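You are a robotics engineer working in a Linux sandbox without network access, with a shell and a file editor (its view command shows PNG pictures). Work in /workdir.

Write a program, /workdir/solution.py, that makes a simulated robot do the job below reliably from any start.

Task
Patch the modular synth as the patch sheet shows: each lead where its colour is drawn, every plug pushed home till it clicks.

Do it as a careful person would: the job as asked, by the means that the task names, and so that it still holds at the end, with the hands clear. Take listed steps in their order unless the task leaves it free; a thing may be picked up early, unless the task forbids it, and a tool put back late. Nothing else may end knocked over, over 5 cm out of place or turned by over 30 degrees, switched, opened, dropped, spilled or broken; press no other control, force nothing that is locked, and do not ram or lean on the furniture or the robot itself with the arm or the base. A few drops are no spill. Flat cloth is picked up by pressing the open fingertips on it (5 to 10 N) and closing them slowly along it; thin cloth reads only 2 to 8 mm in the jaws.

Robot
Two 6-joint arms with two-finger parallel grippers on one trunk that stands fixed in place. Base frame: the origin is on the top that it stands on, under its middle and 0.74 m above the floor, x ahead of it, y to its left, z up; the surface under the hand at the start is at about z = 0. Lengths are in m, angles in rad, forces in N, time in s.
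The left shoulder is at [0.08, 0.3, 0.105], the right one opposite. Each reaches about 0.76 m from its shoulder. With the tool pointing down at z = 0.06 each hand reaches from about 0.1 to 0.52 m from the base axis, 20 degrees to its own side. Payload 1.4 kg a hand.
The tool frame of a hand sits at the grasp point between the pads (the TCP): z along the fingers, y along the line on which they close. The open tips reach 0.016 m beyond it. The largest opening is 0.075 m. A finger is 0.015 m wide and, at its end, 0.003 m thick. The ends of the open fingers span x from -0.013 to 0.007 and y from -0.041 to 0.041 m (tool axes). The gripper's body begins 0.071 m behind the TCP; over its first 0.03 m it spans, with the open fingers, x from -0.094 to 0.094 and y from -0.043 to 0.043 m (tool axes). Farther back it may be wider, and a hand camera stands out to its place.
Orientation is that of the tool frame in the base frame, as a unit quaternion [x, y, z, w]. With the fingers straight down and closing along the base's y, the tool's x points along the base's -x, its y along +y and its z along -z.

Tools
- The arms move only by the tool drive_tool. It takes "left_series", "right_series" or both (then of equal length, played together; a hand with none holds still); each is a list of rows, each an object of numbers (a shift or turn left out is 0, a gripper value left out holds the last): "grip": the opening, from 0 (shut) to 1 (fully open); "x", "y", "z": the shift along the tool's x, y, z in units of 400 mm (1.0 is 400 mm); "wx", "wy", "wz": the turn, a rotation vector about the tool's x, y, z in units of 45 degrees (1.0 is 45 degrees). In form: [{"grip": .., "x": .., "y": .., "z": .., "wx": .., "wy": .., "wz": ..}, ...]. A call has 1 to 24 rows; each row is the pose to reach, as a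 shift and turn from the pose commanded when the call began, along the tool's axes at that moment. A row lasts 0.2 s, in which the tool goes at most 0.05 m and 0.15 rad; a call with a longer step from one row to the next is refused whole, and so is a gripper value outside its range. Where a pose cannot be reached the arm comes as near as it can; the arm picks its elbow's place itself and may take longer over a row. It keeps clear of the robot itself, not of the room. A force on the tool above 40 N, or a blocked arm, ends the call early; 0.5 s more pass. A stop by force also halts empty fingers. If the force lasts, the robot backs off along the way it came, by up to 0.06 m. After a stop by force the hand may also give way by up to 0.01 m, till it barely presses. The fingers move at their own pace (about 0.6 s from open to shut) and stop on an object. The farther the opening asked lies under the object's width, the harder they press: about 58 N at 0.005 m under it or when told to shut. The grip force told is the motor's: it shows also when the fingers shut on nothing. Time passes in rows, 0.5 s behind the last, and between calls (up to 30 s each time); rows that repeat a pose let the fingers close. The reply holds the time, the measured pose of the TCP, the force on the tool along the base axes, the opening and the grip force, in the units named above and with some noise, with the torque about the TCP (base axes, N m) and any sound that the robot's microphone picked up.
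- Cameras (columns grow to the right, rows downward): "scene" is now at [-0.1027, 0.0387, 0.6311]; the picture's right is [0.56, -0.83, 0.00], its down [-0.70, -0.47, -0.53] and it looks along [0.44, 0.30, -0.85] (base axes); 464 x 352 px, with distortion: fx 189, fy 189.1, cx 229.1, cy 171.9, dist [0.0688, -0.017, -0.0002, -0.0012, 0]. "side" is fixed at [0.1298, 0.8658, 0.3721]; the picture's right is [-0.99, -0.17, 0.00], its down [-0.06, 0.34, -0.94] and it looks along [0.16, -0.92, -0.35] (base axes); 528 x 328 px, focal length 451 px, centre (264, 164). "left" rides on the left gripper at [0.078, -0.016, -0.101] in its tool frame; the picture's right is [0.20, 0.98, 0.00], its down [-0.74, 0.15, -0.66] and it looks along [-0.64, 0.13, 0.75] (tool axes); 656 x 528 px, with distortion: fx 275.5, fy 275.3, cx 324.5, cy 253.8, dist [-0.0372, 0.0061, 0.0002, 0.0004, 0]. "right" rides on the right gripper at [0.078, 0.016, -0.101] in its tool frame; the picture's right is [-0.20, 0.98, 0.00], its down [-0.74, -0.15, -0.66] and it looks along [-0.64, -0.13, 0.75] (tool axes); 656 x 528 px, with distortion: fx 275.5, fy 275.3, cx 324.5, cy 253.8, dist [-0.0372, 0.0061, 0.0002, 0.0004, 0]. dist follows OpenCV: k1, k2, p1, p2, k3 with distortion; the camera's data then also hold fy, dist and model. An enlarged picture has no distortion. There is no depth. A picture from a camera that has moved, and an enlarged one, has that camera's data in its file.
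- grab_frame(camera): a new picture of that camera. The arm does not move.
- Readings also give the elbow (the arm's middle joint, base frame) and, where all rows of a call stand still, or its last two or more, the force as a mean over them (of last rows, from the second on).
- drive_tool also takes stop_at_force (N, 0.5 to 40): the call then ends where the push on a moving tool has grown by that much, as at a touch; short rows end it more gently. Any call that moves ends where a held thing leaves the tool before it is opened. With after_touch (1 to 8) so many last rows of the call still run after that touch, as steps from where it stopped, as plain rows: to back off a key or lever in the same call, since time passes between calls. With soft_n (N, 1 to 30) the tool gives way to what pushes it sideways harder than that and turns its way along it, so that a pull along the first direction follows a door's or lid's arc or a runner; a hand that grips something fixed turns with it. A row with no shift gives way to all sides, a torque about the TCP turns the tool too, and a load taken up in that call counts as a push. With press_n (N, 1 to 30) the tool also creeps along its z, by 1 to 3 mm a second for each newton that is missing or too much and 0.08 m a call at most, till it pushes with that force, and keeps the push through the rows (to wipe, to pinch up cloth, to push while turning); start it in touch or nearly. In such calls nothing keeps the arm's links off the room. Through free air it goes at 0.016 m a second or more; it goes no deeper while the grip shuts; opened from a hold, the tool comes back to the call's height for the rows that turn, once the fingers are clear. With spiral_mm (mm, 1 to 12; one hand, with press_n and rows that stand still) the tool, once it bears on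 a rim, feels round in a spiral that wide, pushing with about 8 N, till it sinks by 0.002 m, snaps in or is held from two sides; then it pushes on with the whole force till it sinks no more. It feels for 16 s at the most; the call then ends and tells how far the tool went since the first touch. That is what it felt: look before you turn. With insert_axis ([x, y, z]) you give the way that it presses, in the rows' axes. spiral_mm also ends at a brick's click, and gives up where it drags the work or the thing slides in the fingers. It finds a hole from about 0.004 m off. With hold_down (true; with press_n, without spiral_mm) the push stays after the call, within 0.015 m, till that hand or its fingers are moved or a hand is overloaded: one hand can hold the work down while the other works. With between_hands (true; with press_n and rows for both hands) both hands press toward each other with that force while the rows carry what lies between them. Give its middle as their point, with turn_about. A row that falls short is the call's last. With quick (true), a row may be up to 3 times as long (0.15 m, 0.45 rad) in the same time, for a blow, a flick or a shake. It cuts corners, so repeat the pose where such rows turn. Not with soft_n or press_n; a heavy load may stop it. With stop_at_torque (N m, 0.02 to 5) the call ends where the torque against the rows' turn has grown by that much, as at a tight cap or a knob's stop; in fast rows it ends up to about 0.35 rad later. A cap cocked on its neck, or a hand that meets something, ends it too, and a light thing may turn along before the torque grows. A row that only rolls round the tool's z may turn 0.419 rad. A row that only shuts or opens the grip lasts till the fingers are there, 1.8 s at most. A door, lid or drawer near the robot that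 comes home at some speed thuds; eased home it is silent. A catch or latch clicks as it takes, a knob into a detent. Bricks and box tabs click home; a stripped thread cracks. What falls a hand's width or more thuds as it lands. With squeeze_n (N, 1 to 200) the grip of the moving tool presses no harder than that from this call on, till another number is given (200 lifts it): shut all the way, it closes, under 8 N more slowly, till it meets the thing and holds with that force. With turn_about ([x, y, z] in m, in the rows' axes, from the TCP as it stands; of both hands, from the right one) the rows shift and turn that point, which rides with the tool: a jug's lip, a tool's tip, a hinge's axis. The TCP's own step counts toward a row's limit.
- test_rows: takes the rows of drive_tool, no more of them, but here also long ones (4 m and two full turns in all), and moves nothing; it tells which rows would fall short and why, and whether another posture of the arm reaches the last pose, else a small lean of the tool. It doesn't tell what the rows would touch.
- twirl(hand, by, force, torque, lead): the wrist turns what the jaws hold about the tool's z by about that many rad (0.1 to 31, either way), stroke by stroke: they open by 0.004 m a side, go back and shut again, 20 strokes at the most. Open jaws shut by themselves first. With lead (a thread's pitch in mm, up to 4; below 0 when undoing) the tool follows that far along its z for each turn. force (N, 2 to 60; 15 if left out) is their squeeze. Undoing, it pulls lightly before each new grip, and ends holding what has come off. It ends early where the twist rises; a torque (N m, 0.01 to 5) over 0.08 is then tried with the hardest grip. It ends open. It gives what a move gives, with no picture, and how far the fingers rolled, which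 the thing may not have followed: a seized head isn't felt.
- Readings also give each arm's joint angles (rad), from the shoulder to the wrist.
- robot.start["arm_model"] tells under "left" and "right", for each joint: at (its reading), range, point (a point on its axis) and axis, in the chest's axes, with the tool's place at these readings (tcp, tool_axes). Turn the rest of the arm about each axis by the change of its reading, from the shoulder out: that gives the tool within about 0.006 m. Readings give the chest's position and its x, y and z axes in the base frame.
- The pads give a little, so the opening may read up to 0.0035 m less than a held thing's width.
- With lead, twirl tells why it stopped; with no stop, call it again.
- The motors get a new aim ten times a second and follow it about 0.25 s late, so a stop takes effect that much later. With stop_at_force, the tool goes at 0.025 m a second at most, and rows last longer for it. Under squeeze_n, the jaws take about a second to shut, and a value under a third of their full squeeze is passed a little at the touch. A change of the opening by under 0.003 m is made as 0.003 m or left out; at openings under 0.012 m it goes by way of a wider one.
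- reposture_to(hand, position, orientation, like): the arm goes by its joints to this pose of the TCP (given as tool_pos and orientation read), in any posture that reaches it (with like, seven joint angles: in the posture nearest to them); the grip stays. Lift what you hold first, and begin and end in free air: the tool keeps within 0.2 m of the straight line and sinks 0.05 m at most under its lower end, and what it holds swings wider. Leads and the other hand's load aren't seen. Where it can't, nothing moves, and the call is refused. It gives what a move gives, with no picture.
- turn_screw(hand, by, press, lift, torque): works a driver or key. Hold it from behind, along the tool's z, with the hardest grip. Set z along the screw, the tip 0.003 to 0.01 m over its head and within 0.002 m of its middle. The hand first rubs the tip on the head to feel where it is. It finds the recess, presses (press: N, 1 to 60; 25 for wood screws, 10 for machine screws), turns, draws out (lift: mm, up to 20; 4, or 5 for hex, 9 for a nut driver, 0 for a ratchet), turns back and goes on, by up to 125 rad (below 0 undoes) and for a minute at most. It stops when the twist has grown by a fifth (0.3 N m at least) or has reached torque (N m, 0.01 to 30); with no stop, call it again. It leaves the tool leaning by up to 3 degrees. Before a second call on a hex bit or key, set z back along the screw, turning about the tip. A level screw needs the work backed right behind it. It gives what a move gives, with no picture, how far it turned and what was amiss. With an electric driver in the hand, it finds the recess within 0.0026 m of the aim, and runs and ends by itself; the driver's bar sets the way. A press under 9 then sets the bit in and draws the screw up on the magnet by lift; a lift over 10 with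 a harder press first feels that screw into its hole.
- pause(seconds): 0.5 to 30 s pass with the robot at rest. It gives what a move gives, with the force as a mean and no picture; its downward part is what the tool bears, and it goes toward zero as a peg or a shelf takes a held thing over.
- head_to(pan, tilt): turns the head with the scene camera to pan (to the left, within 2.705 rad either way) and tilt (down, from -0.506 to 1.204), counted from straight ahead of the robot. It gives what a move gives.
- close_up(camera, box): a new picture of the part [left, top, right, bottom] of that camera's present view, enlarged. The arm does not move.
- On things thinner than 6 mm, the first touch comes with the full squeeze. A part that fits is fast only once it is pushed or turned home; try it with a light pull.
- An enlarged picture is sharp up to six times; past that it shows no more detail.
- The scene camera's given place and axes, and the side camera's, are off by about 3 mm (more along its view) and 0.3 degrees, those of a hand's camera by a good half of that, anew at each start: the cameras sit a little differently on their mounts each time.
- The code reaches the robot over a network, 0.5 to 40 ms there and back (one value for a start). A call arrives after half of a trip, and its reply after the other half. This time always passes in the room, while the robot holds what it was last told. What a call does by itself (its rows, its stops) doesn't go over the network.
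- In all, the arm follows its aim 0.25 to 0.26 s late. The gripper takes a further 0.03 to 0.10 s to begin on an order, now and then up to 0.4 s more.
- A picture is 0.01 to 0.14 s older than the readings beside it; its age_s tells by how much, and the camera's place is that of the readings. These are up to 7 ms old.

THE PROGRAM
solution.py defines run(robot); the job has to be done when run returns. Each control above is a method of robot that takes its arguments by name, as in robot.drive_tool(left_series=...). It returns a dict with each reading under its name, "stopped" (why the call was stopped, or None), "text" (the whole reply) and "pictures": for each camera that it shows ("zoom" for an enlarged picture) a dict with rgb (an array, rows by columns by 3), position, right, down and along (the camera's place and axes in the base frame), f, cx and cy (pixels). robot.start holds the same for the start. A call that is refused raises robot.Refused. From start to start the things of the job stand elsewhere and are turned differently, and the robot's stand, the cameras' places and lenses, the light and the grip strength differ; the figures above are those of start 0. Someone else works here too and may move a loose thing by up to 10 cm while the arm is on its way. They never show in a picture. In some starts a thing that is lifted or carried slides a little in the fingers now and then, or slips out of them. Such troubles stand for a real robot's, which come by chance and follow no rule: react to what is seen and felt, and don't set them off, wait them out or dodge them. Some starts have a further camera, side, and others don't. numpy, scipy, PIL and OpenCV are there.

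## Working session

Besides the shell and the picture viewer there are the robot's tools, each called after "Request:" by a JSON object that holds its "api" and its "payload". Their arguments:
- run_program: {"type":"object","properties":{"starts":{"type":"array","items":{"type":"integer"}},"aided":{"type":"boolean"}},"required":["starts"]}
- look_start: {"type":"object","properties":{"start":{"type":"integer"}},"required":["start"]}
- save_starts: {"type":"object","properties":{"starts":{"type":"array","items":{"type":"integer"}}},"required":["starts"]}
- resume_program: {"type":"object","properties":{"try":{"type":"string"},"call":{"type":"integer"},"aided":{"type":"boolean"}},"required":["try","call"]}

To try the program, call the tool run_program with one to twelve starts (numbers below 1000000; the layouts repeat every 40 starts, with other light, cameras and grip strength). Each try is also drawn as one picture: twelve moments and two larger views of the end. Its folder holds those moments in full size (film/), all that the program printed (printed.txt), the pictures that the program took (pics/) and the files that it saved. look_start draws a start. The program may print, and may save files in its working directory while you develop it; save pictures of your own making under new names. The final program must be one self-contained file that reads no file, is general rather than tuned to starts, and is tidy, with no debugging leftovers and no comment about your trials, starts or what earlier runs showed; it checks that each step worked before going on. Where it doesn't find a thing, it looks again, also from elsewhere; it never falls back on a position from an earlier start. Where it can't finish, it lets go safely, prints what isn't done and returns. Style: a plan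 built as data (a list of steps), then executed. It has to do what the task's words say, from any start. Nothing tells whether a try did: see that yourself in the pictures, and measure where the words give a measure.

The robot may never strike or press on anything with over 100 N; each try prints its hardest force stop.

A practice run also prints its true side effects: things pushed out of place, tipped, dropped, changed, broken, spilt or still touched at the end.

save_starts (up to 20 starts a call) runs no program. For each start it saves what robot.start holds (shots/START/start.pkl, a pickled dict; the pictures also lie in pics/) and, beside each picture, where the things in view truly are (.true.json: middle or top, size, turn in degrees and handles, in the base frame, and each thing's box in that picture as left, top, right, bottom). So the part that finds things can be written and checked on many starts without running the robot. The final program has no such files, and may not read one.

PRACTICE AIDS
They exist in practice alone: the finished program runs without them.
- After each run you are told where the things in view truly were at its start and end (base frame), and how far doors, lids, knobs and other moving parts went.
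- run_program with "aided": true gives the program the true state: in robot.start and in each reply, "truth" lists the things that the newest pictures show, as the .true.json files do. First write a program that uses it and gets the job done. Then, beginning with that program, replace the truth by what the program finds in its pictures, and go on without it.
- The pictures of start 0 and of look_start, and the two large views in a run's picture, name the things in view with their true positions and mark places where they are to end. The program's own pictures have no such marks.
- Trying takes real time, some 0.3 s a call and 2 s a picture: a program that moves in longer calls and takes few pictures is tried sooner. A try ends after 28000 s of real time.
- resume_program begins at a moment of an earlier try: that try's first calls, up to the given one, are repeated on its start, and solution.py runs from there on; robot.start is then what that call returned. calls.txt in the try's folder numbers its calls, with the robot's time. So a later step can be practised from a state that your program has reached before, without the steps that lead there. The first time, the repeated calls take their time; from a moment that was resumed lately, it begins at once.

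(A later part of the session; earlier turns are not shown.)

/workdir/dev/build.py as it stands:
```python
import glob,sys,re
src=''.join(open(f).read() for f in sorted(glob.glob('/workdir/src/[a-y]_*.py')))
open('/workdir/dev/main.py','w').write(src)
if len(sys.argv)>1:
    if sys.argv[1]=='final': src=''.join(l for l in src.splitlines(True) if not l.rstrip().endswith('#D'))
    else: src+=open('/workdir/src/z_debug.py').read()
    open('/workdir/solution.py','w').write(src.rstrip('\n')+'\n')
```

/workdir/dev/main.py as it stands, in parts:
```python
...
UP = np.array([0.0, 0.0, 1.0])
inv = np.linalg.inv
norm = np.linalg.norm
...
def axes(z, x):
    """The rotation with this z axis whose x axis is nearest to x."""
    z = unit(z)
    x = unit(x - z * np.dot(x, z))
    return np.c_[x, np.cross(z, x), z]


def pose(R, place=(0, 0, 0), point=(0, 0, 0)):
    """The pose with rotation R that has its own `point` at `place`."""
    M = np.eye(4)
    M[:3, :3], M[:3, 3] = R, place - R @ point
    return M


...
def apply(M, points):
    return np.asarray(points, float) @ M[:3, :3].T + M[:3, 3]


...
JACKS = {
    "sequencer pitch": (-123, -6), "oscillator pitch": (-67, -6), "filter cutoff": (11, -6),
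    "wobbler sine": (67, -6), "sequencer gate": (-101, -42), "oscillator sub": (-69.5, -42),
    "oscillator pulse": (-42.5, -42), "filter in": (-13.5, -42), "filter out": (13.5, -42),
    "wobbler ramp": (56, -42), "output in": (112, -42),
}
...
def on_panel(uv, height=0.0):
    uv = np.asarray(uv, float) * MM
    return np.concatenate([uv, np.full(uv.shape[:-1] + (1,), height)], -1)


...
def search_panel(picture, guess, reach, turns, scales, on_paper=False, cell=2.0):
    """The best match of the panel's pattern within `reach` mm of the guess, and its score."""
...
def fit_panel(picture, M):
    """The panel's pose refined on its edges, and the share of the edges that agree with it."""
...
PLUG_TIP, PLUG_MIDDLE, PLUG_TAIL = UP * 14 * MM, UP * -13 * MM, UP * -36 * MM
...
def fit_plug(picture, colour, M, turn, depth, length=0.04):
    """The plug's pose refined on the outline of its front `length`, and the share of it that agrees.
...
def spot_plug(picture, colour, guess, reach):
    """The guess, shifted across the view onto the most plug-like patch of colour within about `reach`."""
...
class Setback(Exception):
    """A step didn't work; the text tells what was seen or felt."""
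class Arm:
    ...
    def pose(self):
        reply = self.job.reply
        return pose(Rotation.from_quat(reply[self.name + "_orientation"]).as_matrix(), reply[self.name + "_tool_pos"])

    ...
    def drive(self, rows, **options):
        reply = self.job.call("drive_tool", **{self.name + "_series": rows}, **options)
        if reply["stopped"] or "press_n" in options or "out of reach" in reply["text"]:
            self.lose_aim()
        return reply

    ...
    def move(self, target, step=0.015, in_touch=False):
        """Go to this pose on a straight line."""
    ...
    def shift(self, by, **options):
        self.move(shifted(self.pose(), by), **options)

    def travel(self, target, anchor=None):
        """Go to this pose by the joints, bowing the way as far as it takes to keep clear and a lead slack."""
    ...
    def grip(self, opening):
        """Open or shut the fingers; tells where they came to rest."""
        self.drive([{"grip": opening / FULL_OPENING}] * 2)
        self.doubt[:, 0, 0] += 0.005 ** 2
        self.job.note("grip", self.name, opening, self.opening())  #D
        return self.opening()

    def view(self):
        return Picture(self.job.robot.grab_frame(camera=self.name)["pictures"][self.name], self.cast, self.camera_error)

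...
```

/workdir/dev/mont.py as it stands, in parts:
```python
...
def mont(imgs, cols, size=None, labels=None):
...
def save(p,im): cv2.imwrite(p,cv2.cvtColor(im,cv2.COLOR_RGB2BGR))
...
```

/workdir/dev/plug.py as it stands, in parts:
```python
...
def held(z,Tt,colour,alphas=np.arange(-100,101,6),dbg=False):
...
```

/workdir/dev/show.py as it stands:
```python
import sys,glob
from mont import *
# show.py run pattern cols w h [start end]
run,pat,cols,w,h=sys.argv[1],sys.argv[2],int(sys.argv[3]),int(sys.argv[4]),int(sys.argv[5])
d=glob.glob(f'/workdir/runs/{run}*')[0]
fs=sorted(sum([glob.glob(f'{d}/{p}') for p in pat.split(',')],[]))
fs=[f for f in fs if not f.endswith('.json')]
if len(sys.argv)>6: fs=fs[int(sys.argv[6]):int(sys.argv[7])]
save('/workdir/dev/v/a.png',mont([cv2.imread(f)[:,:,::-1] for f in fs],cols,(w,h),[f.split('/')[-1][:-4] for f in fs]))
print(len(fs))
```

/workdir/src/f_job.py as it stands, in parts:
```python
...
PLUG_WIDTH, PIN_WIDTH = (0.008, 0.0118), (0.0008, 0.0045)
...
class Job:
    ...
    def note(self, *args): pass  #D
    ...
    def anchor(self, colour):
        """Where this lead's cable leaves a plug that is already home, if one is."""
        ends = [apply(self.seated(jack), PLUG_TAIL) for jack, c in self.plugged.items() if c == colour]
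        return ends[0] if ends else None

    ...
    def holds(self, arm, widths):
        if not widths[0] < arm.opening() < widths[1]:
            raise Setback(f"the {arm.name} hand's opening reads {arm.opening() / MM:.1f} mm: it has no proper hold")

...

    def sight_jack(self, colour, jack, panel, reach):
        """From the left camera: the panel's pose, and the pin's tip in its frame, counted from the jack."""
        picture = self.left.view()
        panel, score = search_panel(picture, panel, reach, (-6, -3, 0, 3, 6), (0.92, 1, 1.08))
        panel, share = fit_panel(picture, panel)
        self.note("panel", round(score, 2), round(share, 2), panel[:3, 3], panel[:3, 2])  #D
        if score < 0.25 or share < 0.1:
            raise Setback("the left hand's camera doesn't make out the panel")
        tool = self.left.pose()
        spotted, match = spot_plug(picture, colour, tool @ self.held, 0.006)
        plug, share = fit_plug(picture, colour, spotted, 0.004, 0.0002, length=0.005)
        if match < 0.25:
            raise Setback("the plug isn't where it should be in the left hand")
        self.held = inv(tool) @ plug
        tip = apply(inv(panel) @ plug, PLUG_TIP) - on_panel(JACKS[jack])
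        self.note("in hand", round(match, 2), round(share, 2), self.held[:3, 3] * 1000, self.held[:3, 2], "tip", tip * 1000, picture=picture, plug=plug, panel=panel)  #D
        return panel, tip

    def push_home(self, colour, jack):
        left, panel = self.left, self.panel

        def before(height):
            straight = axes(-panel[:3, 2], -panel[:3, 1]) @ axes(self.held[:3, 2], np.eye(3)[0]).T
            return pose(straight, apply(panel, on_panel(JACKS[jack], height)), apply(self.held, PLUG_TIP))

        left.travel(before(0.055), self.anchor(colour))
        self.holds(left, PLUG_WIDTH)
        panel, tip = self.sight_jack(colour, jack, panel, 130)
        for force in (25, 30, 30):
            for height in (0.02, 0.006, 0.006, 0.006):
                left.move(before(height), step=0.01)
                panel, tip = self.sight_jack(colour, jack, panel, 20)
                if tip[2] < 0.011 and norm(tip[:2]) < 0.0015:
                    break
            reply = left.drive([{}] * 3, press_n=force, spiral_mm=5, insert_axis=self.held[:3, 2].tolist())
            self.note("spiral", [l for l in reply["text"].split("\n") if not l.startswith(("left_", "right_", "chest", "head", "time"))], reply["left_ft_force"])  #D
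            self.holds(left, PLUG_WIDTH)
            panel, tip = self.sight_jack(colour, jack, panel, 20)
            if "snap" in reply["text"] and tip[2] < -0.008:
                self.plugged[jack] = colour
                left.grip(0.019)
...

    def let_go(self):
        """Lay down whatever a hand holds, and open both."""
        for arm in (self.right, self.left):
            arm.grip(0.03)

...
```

View /workdir/dev/v/b.png

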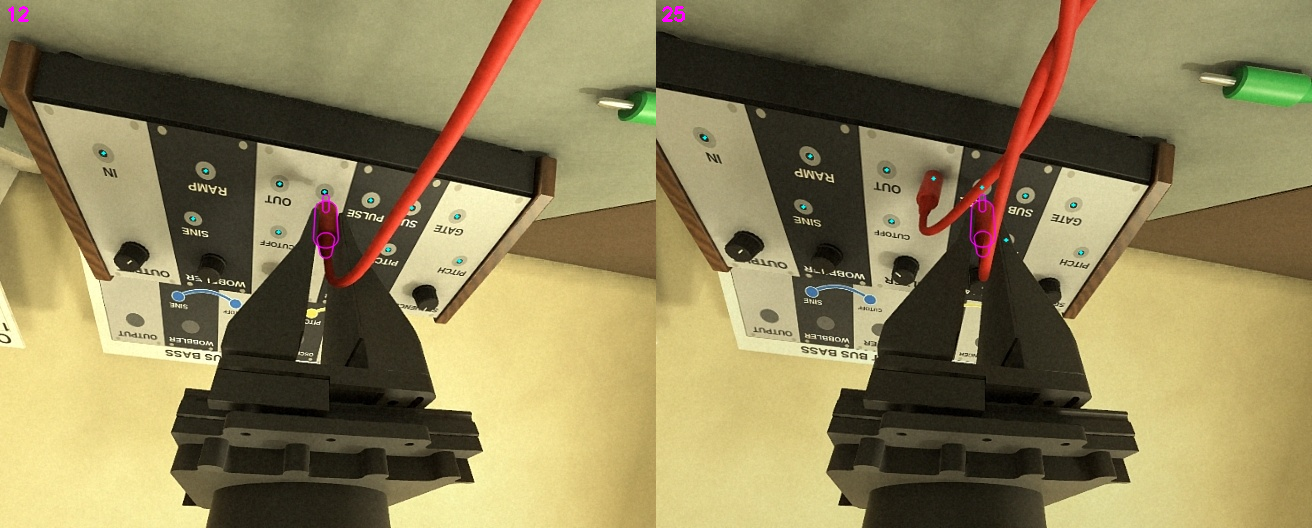

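View /workdir/dev/v/a.png

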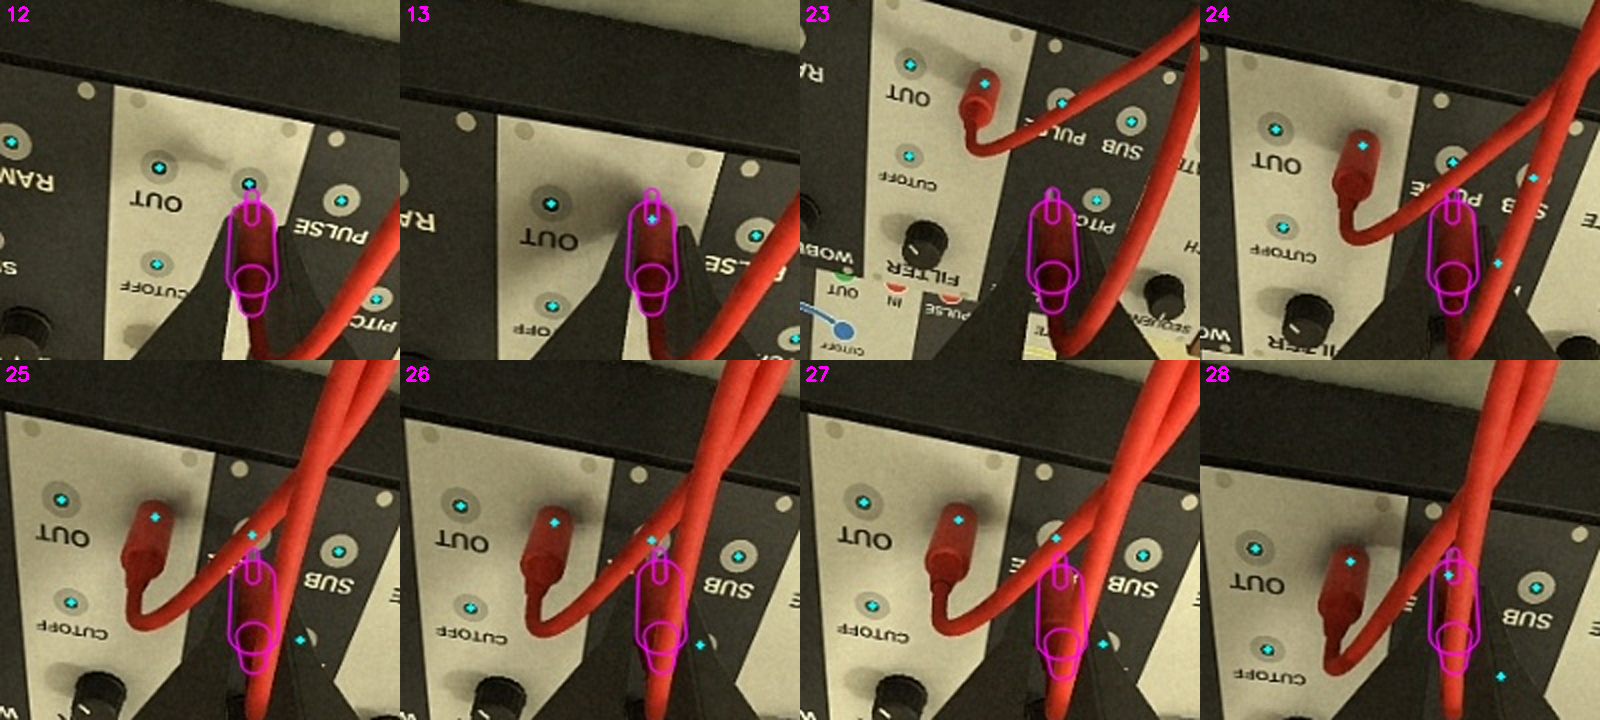

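```bash
cd /workdir/src; python3 - <<'E'
import re
s=open('f_job.py').read()
a=s.index('    def sight_jack'); b=s.index('    def let_go')
s=s[:a]+'''    def sight_jack(self, colour, jack, panel, reach):
        """From the left camera: the panel's pose, and the pin's tip in its frame, counted from the jack."""
        picture = self.left.view()
        panel, score = search_panel(picture, panel, reach, (-6, -3, 0, 3, 6), (0.92, 1, 1.08))
        panel, share = fit_panel(picture, panel)
        self.note("panel", round(score, 2), round(share, 2), panel[:3, 3], panel[:3, 2])  #D
        if score < 0.25 or share < 0.1:
            raise Setback("the left hand's camera doesn't make out the panel")
        tool = self.left.pose()
        guesses = tool @ self.held, spot_plug(picture, colour, tool @ self.held, 0.006)[0]
        plug, share = max((fit_plug(picture, colour, guess, 0.004, 0.0002, length=0.005) for guess in guesses),
                          key=lambda fit: fit[1])
        if share > 0.72 and abs((inv(tool) @ plug)[1, 3]) < 0.003:
            self.held = inv(tool) @ plug
        tip = apply(inv(panel) @ tool @ self.held, PLUG_TIP) - on_panel(JACKS[jack])
        self.note("in hand", round(share, 2), self.held[:3, 3] * 1000, self.held[:3, 2], "tip", tip * 1000, picture=picture, plug=tool @ self.held, panel=panel)  #D
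        return panel, tip

    def push_home(self, colour, jack):
        left, panel = self.left, self.panel

        def before(height):
            straight = axes(-panel[:3, 2], -panel[:3, 1]) @ axes(self.held[:3, 2], np.eye(3)[0]).T
            return pose(straight, apply(panel, on_panel(JACKS[jack], height)), apply(self.held, PLUG_TIP))

        left.travel(before(0.055), self.anchor(colour))
        self.holds(left, PLUG_WIDTH)
        panel, tip = self.sight_jack(colour, jack, panel, 130)
        for force in (25, 30, 30, 35):
            for height in (0.02, 0.007, 0.007, 0.007):
                left.move(before(height), step=0.01)
                panel, tip = self.sight_jack(colour, jack, panel, 20)
                if tip[2] < 0.011 and norm(tip[:2]) < 0.002:
                    break
            left.move(before(-0.005), step=0.004, in_touch=True)
            panel, tip = self.sight_jack(colour, jack, panel, 20)
            if norm(tip[:2]) < 0.0035:
                reply = left.drive([{}] * 3, press_n=force, spiral_mm=5, insert_axis=self.held[:3, 2].tolist())
                self.note("spiral", [l for l in reply["text"].split("\\n") if not l.startswith(("left_", "right_", "chest", "head", "time", "left joints"))], reply["left_ft_force"])  #D
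                self.holds(left, PLUG_WIDTH)
                panel, tip = self.sight_jack(colour, jack, panel, 20)
                if "snap" in reply["text"] and tip[2] < -0.008:
                    self.plugged[jack] = colour
                    left.grip(0.019)
                    left.shift(panel[:3, 2] * 0.05 + UP * 0.01)
                    return
            left.shift(panel[:3, 2] * (0.04 - tip[2]))
        raise Setback(f"the plug didn't click into {jack}")

'''+s[b:]
open('f_job.py','w').write(s)
E
cd ../dev; python3 build.py dev
```

```text
(no output)
```

Request:
{"api": "run_program", "payload": {"starts": [0]}}

```text
start 0: the program ran to its end; ended at 241 s after 185 calls; force stops 0; side effects: modular green lead a is still touched; modular yellow lead is still touched; picture: runs/025_start0/film.png
truly, at the start (base frame, m): yellow synth lead middle [0.24, 0.356, 0.004]; yellow patch plug middle [0.201, 0.257, 0.006], turned -11.0 degrees; yellow patch plug middle [0.237, 0.252, 0.006], turned -9.0 degrees; red synth lead middle [0.263, -0.039, 0.009]; red patch plug middle [0.219, 0.056, 0.006], turned -7.0 degrees; red patch plug middle [0.256, 0.067, 0.006], turned -173.0 degrees; blue synth lead middle [0.252, 0.047, 0.003]; blue patch plug middle [0.249, 0.153, 0.006], turned 6.0 degrees; blue patch plug middle [0.287, 0.147, 0.006], turned 69.0 degrees; green synth lead middle [0.288, 0.379, 0.003]; green patch plug middle [0.287, 0.274, 0.006], turned -172.0 degrees; green patch plug middle [0.325, 0.279, 0.006], turned 15.0 degrees; sequencer knob middle [0.446, 0.255, 0.103], turned to 141.3 degrees (shut 0.0, open 270.0); oscillator knob middle [0.448, 0.199, 0.103], turned to 0.0 degrees (shut 0.0, open 270.0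); black piano key middle [0.448, -0.27, 0.014], turned -89.0 degrees; black piano key middle [0.443, -0.229, 0.014], turned -90.0 degrees
truly, at the end (base frame, m): yellow synth lead middle [0.326, 0.171, 0.079]; yellow patch plug middle [0.233, 0.266, 0.007], turned 59.0 degrees; yellow patch plug middle [0.276, 0.059, 0.143], turned 140.0 degrees; red synth lead middle [0.315, 0.187, 0.05]; red patch plug middle [0.393, 0.184, 0.053], turned 134.0 degrees; red patch plug middle [0.393, 0.155, 0.053], turned 126.0 degrees; blue synth lead middle [0.252, 0.048, 0.003]; blue patch plug middle [0.25, 0.154, 0.006], turned 41.0 degrees; blue patch plug middle [0.287, 0.147, 0.006], turned 151.0 degrees; green synth lead middle [0.362, 0.119, 0.094]; green patch plug middle [0.299, 0.082, 0.157], turned 153.0 degrees; green patch plug middle [0.396, 0.03, 0.053], turned -59.0 degrees; wobbler knob middle [0.45, 0.087, 0.103], turned to 135.0 degrees (shut 0.0, open 270.0); filter knob middle [0.449, 0.143, 0.103], turned to 270.0 degrees (shut 0.0, open 270.0); output knob middle [0.451, 0.031, 0.103], turned to 0.0 degrees (shut 0.0, open 270.0); modular synth middle [0.445, 0.143, 0.063], turned -89.0 degrees
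truly, parts that move: sequencer knob turns from 0 (shut) to 270 (open) degrees: 141.3 at the start, 141.3 to 141.3 on the way, 141.3 at the end; oscillator knob turns from 0 (shut) to 270 (open) degrees: 0 at the start, 0 to 0 on the way, 0 at the end; filter knob turns from 0 (shut) to 270 (open) degrees: 270 at the start, 270 to 270 on the way, 270 at the end; wobbler knob turns from 0 (shut) to 270 (open) degrees: 135 at the start, 135 to 135 on the way, 135 at the end; output knob turns from 0 (shut) to 270 (open) degrees: 0 at the start, 0 to 0 on the way, 0 at the end
green into filter out: the right hand's camera doesn't show the green plug where it should be
~~~~^^^^^^^^^^^^^^
  File "solution.py", line 1002, in plug_in
    self.hand_over(colour, attempt)
    ~~~~~~~~~~~~~~^^^^^^^^^^^^^^^^^
  File "solution.py", line 916, in hand_over
    plug = self.close_in(right, colour, plug, on_pin, (0.02,), np.array([2.5, 3.5, 2.5]) * MM)
  File "solution.py", line 903, in close_in
    plug = self.watch(arm, colour, plug, 0.008)
  File "solution.py", line 832, in watch
    raise Setback(f"the {arm.name} hand's camera doesn't show the {colour} plug where it should be")
<run_path>.Setback: the right hand's camera doesn't show the green plug where it should be
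```

```bash
cd /workdir/runs/025_start0; grep -E "in hand|spiral|plugs" trace.txt | cut -c1-260; tail -22 trace.txt | cut -c1-200; cd /workdir/dev; ls ../runs/025_start0/dbg | tail -1; python3 show.py 025 'dbg/*.jpg' 3 520 420 -6 999
```

```text
[12] 8.9 <001> plugs red ([0.87, 0.86], [0.86, 0.87, 0.39, 0.7, 0.69, 0.39, 0.39, 0.39, 0.4, 0.39]) [(([0.254, 0.078]), (108.0)), (([0.217, 0.068]), (108.0))] [([ 0.375, 90.   ,  0.   ,  0.003]), ([ 0.425, 90.   ,  0.   , -0.003])]
[47] 66.0 <011> in hand 0.85 [-0.1  0.6 28.3] [ 0.013 -0.     1.   ] tip [ 2.7  1.7 57.5]
[49] 67.7 <012> in hand 0.87 [-0.   0.5 28.4] [ 0.013 -0.     1.   ] tip [ 0.5  0.7 22. ]
[51] 69.1 <013> in hand 0.85 [-0.   0.5 28.4] [ 0.013 -0.     1.   ] tip [-1.  -2.7  6.4]
[53] 70.2 <014> in hand 0.83 [-0.2  0.3 28.3] [ 0.013 -0.     1.   ] tip [0.1 4.6 6.6]
[55] 71.4 <015> in hand 0.85 [ 0.   0.5 28.4] [ 0.013 -0.     1.   ] tip [-0.5 -2.1  7. ]
[57] 73.1 <016> in hand 0.85 [-0.   0.8 28.3] [ 0.013 -0.     1.   ] tip [ 0.6  1.2 -2.8]
[58] 76.5  spiral ['the left tool went since the first touch: [0.0066, 0.0002, -0.0064]', 'heard: snap', 'stopped in row 3 (left hand): it sank and bears again, or is held from two sides; the commanded pose is now the measured one'] [1.9, -0.8, 0.8]
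[59] 76.5 <017> in hand 0.83 [ 0.   0.6 28.4] [ 0.013 -0.     1.   ] tip [ -0.1   1.3 -16. ]
[65] 82.3 <018> plugs red ([0.83], [0.83, 0.41, 0.4, 0.4, 0.4, 0.41, 0.39, 0.39, 0.67, 0.39, 0.38]) [(([0.217, 0.061]), (-162.0))] [([ 0.42 , 80.   ,  0.   , -0.003])]
[99] 132.6 <028> in hand 0.87 [ 0.7  0.7 29. ] [0.009 0.    1.   ] tip [ 1.9  3.1 60.2]
[101] 134.6 <029> in hand 0.65 [ 0.7  0.7 29. ] [0.009 0.    1.   ] tip [-0.6 -0.9 21.6]
[103] 135.9 <030> in hand 0.41 [ 0.7  0.7 29. ] [0.009 0.    1.   ] tip [-1.7 -1.1  8.1]
[105] 136.9 <031> in hand 0.59 [ 0.7  0.7 29. ] [0.009 0.    1.   ] tip [-0.7  0.3  7.2]
[107] 138.6 <032> in hand 0.59 [ 0.7  0.7 29. ] [0.009 0.    1.   ] tip [ 0.1  0.6 -2.7]
[108] 142.8  spiral ['the left tool went since the first touch: [0.0039, 0.0002, -0.0038]', 'heard: snap', 'stopped in row 3 (left hand): it sank and bears again, or is held from two sides; the commanded pose is now the measured one'] [-0.2, -0.8, 0.3]
[109] 142.8 <033> in hand 0.83 [ 0.7  0.5 29.1] [0.009 0.    1.   ] tip [ -0.    0.6 -15.3]
[115] 148.5 <034> plugs green ([0.85, 0.84], [0.84, 0.85, 0.43, 0.43, 0.41, 0.43, 0.41, 0.65, 0.4, 0.4, 0.65, 0.42]) [(([0.327, 0.271]), (-78.0)), (([0.29 , 0.266]), (-78.0))] [([ 0., 80.,  0.,  0.]), ([ 0., 80.,  0.,  0.])]
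[149] 199.5 <044> in hand 0.89 [ 1.1  0.6 27.9] [ 0.011 -0.     1.   ] tip [ 1.1  0.6 59.7]
[151] 201.2 <045> in hand 0.87 [ 1.1  0.7 27.8] [ 0.011 -0.     1.   ] tip [-1.1 -1.8 20.7]
[153] 202.5 <046> in hand 0.78 [ 1.2  0.5 27.9] [ 0.011 -0.     1.   ] tip [-0.8  1.3  7.7]
[155] 204.2 <047> in hand 0.87 [ 1.   0.3 27.8] [ 0.011 -0.     1.   ] tip [ 0.3  1.9 -3.1]
[156] 208.4  spiral ['the left tool went since the first touch: [0.0071, 0.0001, -0.0071]', 'heard: snap', 'stopped in row 3 (left hand): it sank and bears again, or is held from two sides; the commanded pose is now the measured one'] [1.5, 0.8, -1.3]
[157] 208.4 <048> in hand 0.83 [ 1.5  0.5 28.1] [ 0.011 -0.     1.   ] tip [  0.1   1.3 -16.1]
[164] 216.5 <049> plugs green ([0.67], [0.67]) [(([0.234, 0.223]), (174.0))] [([ 0.635, 90.   ,  0.   , -0.003])]
[166] 221.1     left [0.252 0.224 0.078] err [2.1, -1.0, 0.4] F [0.9, 0.0, 1.4] w 0.0221
[167] 221.1 <050> watch left 0.8 0.85 [-1.   3.4  0.9] [-0.3 -3.3 -6.7] in tool [19.6  1.6 71.5]
[168] 222.6     left [0.249 0.225 0.035] err [0.5, -1.0, -2.7] F [2.9, -0.5, 0.7] w 0.0221
[169] 222.6 <051> watch left 0.82 0.89 [ 3.9 -0.6 -1.6] [-0.6 -2.7 -0.6] in tool [13.6 -1.9 29.1]
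[170] 224.1     left [0.251 0.226 0.018] err [-0.6, 0.6, -0.3] F [1.7, 0.6, 0.0] w 0.0221
[171] 225.2  grip left 0 0.0107
[172] 226.9     left [0.253 0.235 0.085] err [-0.8, 0.4, -1.5] F [-2.1, 0.8, -7.8] w 0.0104
[172] 226.9  route left 1 0.036
[173] 231.0     left [0.3   0.089 0.158] err [-0.2, 0.6, -0.5] F [0.9, 0.0, 1.1] w 0.0103
[174] 231.9  grip right 0.018 0.0179
[174] 231.9  route right 1 0.058
[175] 236.3     right [0.26  0.025 0.166] err [3.5, 12.3, -2.8] F [0.6, -0.5, 2.1] w 0.0179
[176] 236.3 <052> watch right 0.4 0.48 [-1.7 -0.1  0.2] [ 1.5 -0.8  0.9] in tool [-2.6  1.5 57.1]
[177] 237.5     right [0.278 0.043 0.183] err [8.2, 4.0, 14.9] F [-0.5, -2.1, 0.3] w 0.0179
[178] 237.5 <053> watch right 0.43 0.49 [ 1.42  -0.373 -0.895] [ 0.129 -0.049 -0.444] in tool [15.2 -8.4 32.6]
[179] 238.8     right [0.284 0.057 0.173] err [4.7, 0.5, 5.1] F [-1.2, -2.7, 0.3] w 0.0179
[180] 238.8 <054> watch right 0.35 0.38 [ 0.303 -0.413 -0.604] [-0.236  0.112  0.152] in tool [ 6.8 -1.3 17.4]
[181] 239.8     right [0.281 0.058 0.168] err [1.3, 2.0, 0.9] F [0.3, -0.1, 1.3] w 0.0179
[182] 239.8 <055> watch right 0.3 0.35 [ 0.253 -0.39   0.004] [-0.145  0.059  0.438] in tool [ 0.6 -0.7 17.9]
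[183] 240.8     right [0.278 0.057 0.164] err [-2.3, 1.5, -3.4] F [0.0, 1.0, -0.6] w 0.0179
[184] 240.8 <056> watch right 0.29 0.33 [ 0.579 -0.712  0.265] [-0.213  0.098  0.186] in tool [-5.4  0.2 19.7]
[185] 240.8 <057> watch right 0.29 0.34 [ 0.023 -0.961  0.032] [-0.11   0.052  0.038] in tool [-5.   0.3 19.3]
057.jpg
6
```

View /workdir/dev/v/a.png

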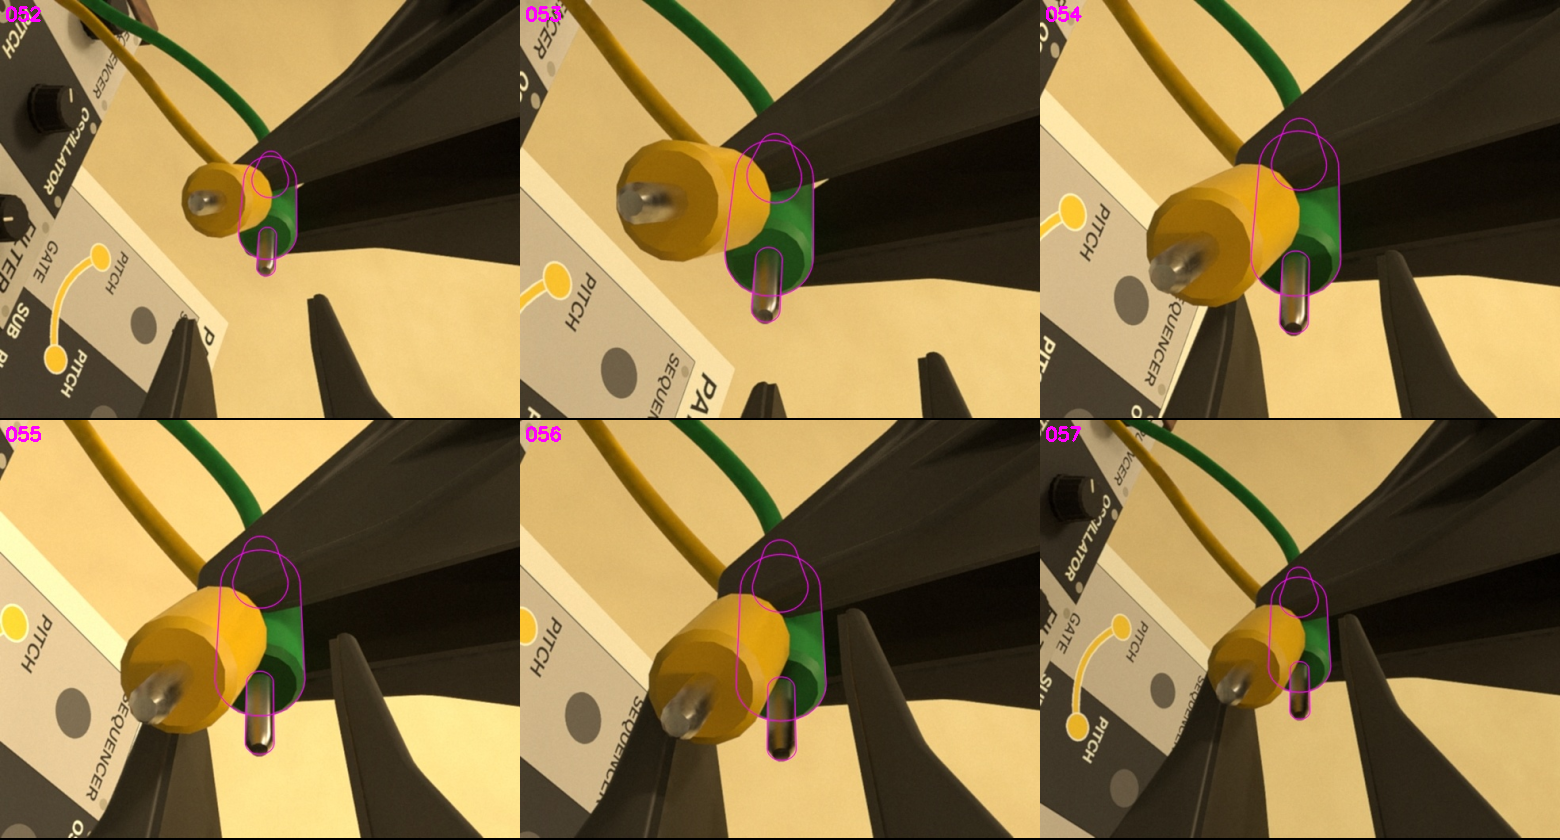

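```bash
cd /workdir/dev; python3 - <<'E'
from mont import *
d='/workdir/runs/025_start0/'
import glob
fs=[d+f'dbg/{i:03d}.jpg' for i in (34,49,50,51)]
save('v/a.png',mont([cv2.imread(f)[:,:,::-1] for f in fs],2,(760,480),[f[-7:] for f in fs]))
E
sed -n '/^\[115\]/,/^\[149\]/p' ../runs/025_start0/trace.txt | cut -c1-170;  sed -n '/^\[157\]/,/^\[166\]/p' ../runs/025_start0/trace.txt | cut -c1-170
```

```text
[115] 148.5 <034> plugs green ([0.85, 0.84], [0.84, 0.85, 0.43, 0.43, 0.41, 0.43, 0.41, 0.65, 0.4, 0.4, 0.65, 0.42]) [(([0.327, 0.271]), (-78.0)), (([0.29 , 0.266]), (-78
[116] 150.8  grip left 0.022 0.022
[116] 150.8  route left 1 0.021
[117] 154.9     left [0.324 0.287 0.078] err [0.7, -1.6, 0.6] F [-0.3, 0.3, 0.3] w 0.022
[118] 154.9 <035> watch left 0.8 0.97 [-6.3 -7.3 -4.6] [ 0.3  0.1 -3.5] in tool [ 7.8  7.9 79.5]
[119] 156.5     left [0.318 0.283 0.03 ] err [-0.0, 1.4, -0.5] F [0.3, 0.2, 1.2] w 0.022
[120] 156.5 <036> watch left 0.81 0.91 [3.1 0.8 0.5] [ 0.763  0.116 -0.386] in tool [14.2 -3.1 31.3]
[121] 157.9     left [0.321 0.283 0.014] err [0.4, 0.1, 1.7] F [-0.6, 3.5, 6.1] w 0.022
[122] 159.0  grip left 0 0.0101
[123] 160.7     left [0.319 0.282 0.081] err [1.6, -0.1, -2.7] F [0.0, 0.6, -1.3] w 0.0101
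[123] 160.7  route left 2 0.015
[124] 164.0     left [0.301 0.088 0.16 ] err [-0.3, -1.4, 1.5] F [2.1, 0.4, 1.4] w 0.0101
[125] 164.9  grip right 0.018 0.0179
[125] 164.9  route right 1 0.061
[126] 169.0     right [0.256 0.013 0.159] err [-0.2, 7.7, -12.1] F [0.8, 0.5, 1.3] w 0.0179
[127] 169.0 <037> watch right 0.56 0.65 [1.  5.5 1.3] [ 1.019 -0.513  0.698] in tool [-12.9   9.1  68.4]
[128] 170.6     right [0.277 0.038 0.177] err [5.7, 1.3, 5.8] F [-0.7, -1.3, -0.1] w 0.0179
[129] 170.6 <038> watch right 0.56 0.65 [ 1.6 -1.3 -1.2] [-0.231  0.116 -0.034] in tool [ 7.4 -2.9 36.2]
[130] 171.7     right [0.284 0.054 0.175] err [1.5, 0.5, 4.6] F [-1.5, -2.7, 0.1] w 0.0179
[131] 171.7 <039> watch right 0.56 0.61 [-0.281 -0.065 -0.754] [-0.215  0.109  0.325] in tool [ 5.  -2.9 19.2]
[132] 172.7     right [0.281 0.055 0.173] err [-1.2, 1.4, 3.1] F [0.2, -0.3, 0.5] w 0.0179
[133] 172.7 <040> watch right 0.56 0.62 [-0.711 -0.12  -0.309] [-0.105  0.055  0.375] in tool [ 1.7 -3.4 19.4]
[134] 173.8  grip right 0 0.0019
[135] 174.9  grip left 0.03 0.0301
[136] 176.7     left [0.274 0.112 0.213] err [0.4, -0.1, 3.4] F [0.0, -1.3, -1.1] w 0.0301
[137] 179.0     right [0.314 0.066 0.186] err [-1.0, 3.3, 13.2] F [-1.9, -0.6, 0.1] w 0.0019
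[137] 179.0  route left 1 0.055
[138] 184.3     left [0.316 0.126 0.204] err [1.0, -0.5, -2.8] F [0.2, -0.8, 1.8] w 0.0301
[139] 184.3 <041> watch left 0.87 1.0 [ 0.3  5.2 -1.9] [-0.598 -0.15   0.713] in tool [31.4  0.1 46. ]
[140] 185.4     left [0.317 0.115 0.188] err [-0.8, -2.0, -1.1] F [-0.7, 0.6, 1.1] w 0.0301
[141] 185.4 <042> watch left 0.84 1.0 [-0.251 -1.204  0.292] [ 0.325  0.078 -0.206] in tool [13.8  1.  36.1]
[142] 186.6     left [0.32  0.107 0.175] err [0.2, 0.4, 0.8] F [-0.8, 0.5, 1.1] w 0.0301
[143] 186.6 <043> watch left 0.83 1.0 [-0.019  0.042 -0.032] [ 0.513  0.115 -0.044] in tool [ 0.9 -0.3 27.8]
[144] 187.8  grip left 0 0.0101
[145] 188.8  grip right 0.018 0.0179
[146] 190.2     right [0.319 0.032 0.187] err [-1.8, 0.6, 2.6] F [1.7, 0.0, 0.5] w 0.0179
[146] 190.2  route right 1 0.063
[147] 195.0     right [ 0.265 -0.25   0.18 ] err [-35.4, -9.8, -20.1] F [0.5, 0.2, -2.2] w 0.0179
[147] 195.0  route left 1 0.022
[148] 199.5     left [0.336 0.033 0.116] err [-1.2, 1.9, 1.2] F [0.1, 2.6, -0.1] w 0.0101
[149] 199.5  panel 0.5 0.23 [0.435 0.148 0.076] [-0.696 -0.034  0.717]
[157] 208.4  panel 0.36 0.29 [0.436 0.146 0.076] [-0.694 -0.036  0.719]
[157] 208.4 <048> in hand 0.83 [ 1.5  0.5 28.1] [ 0.011 -0.     1.   ] tip [  0.1   1.3 -16.1]
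[158] 209.7  grip left 0.019 0.0191
[159] 211.2     left [0.354 0.032 0.102] err [-1.0, 0.0, -6.8] F [0.4, 0.8, -1.6] w 0.0191
[159] 211.2  route right 1 0.137
[160] 212.5     right [ 0.284 -0.242  0.185] err [-16.0, -2.5, -14.6] F [-0.6, -1.1, -2.0] w 0.0179
[160] 212.5  route left 1 0.002
[161] 216.5     left [0.295 0.448 0.204] err [-5.1, -1.6, 3.8] F [1.4, -0.6, 0.5] w 0.0191
[162] 216.5  synth 0.58 [0.44  0.148 0.066]
[164] 216.5 <049> plugs green ([0.67], [0.67]) [(([0.234, 0.223]), (174.0))] [([ 0.635, 90.   ,  0.   , -0.003])]
[165] 218.0  grip left 0.022 0.0221
[165] 218.0  route left 1 0.025
[166] 221.1     left [0.252 0.224 0.078] err [2.1, -1.0, 0.4] F [0.9, 0.0, 1.4] w 0.0221
```

View /workdir/dev/v/a.png

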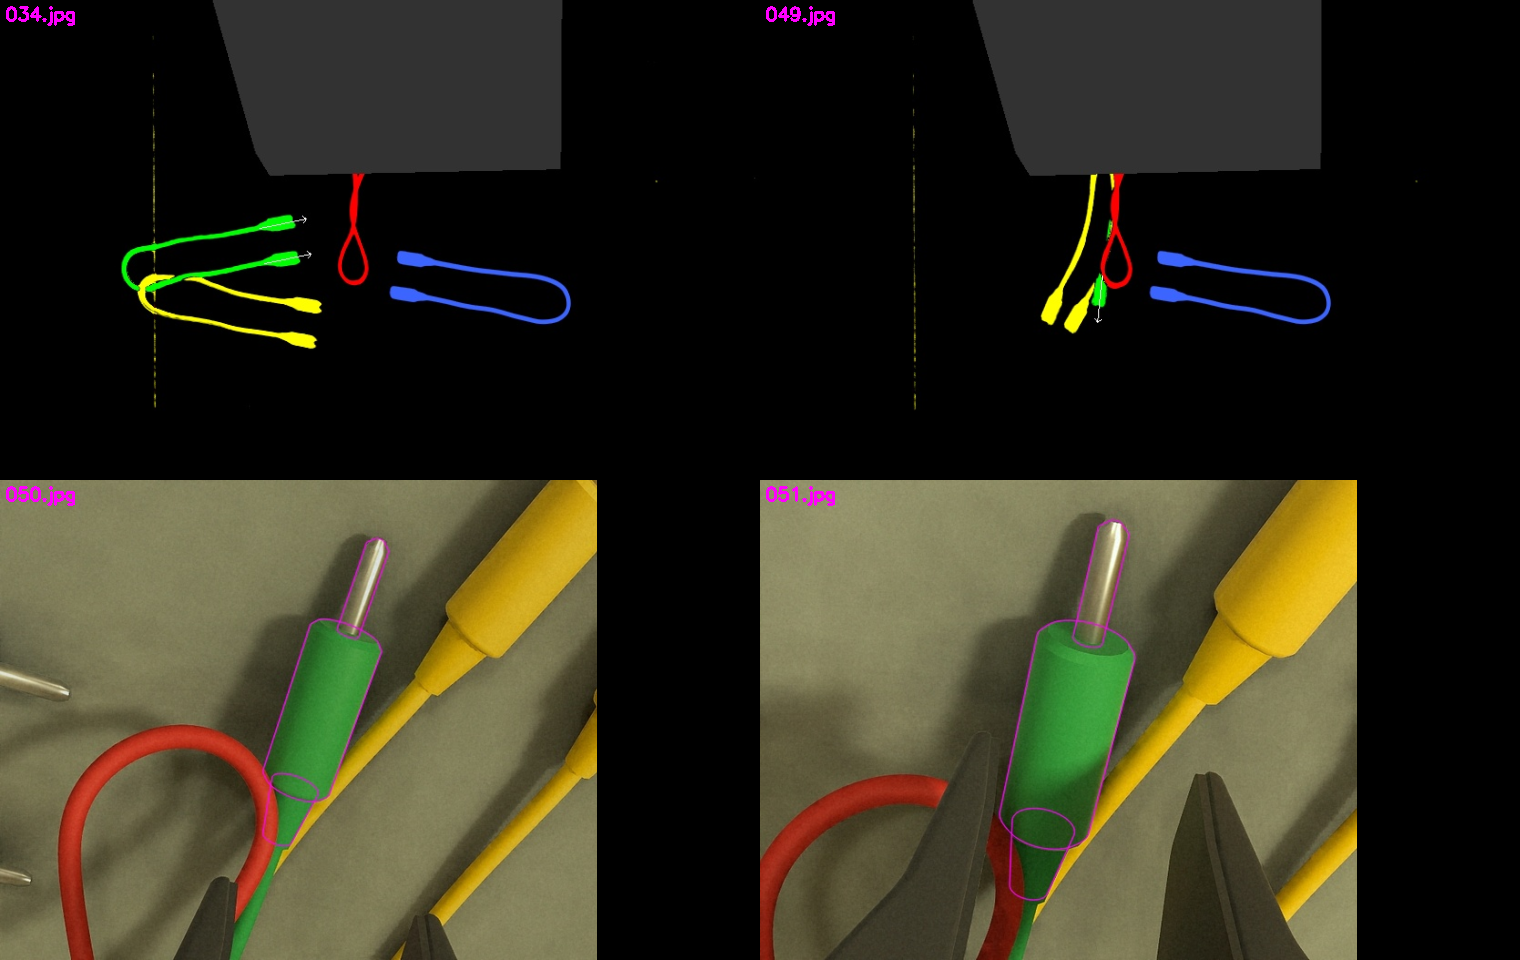

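```bash
cd /workdir/runs/025_start0; grep -n "right \[ 0.2[6-9][0-9] *-0.2" trace.txt | cut -c1-150; sed -n '55,60p' calls.txt | cut -c1-300; ls -la --time-style=full-iso . | head -12
```

```text
3:[2] 4.5     right [ 0.299 -0.242  0.201] err [-0.9, -2.4, 1.0] F [1.5, 0.5, 1.5] w 0.075
111:[97] 128.0     right [ 0.286 -0.245  0.192] err [-14.4, -5.3, -8.5] F [0.0, 1.1, -2.1] w 0.0179
173:[147] 195.0     right [ 0.265 -0.25   0.18 ] err [-35.4, -9.8, -20.1] F [0.5, 0.2, -2.2] w 0.0179
193:[160] 212.5     right [ 0.284 -0.242  0.185] err [-16.0, -2.5, -14.6] F [-0.6, -1.1, -2.0] w 0.0179
55 71.4 s grab_frame
56 73.1 s drive_tool
57 73.1 s grab_frame
58 76.5 s drive_tool
59 76.5 s grab_frame
60 77.7 s drive_tool
total 1452
drwxr-xr-x  5 agent agent    4096 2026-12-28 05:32:14.380146054 +0000 .
drwxr-xr-x 31 agent agent    4096 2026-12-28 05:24:40.544126912 +0000 ..
-rw-r--r--  1 agent agent    3958 1970-01-01 00:00:00.000000000 +0000 calls.txt
drwxr-xr-x  2 agent agent    4096 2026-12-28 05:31:29.740144171 +0000 dbg
drwxr-xr-x  2 agent agent    4096 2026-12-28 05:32:14.308146051 +0000 film
-rw-r--r--  1 agent agent 1377422 1970-01-01 00:00:00.000000000 +0000 film.png
drwxr-xr-x  2 agent agent    4096 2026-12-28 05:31:29.691517442 +0000 pics
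-rw-r--r--  1 agent agent     695 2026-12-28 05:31:29.752144172 +0000 printed.txt
-rw-r--r--  1 agent agent   51804 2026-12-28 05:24:40.552750863 +0000 solution.py
-rw-r--r--  1 agent agent   17719 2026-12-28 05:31:29.744144171 +0000 trace.txt
```

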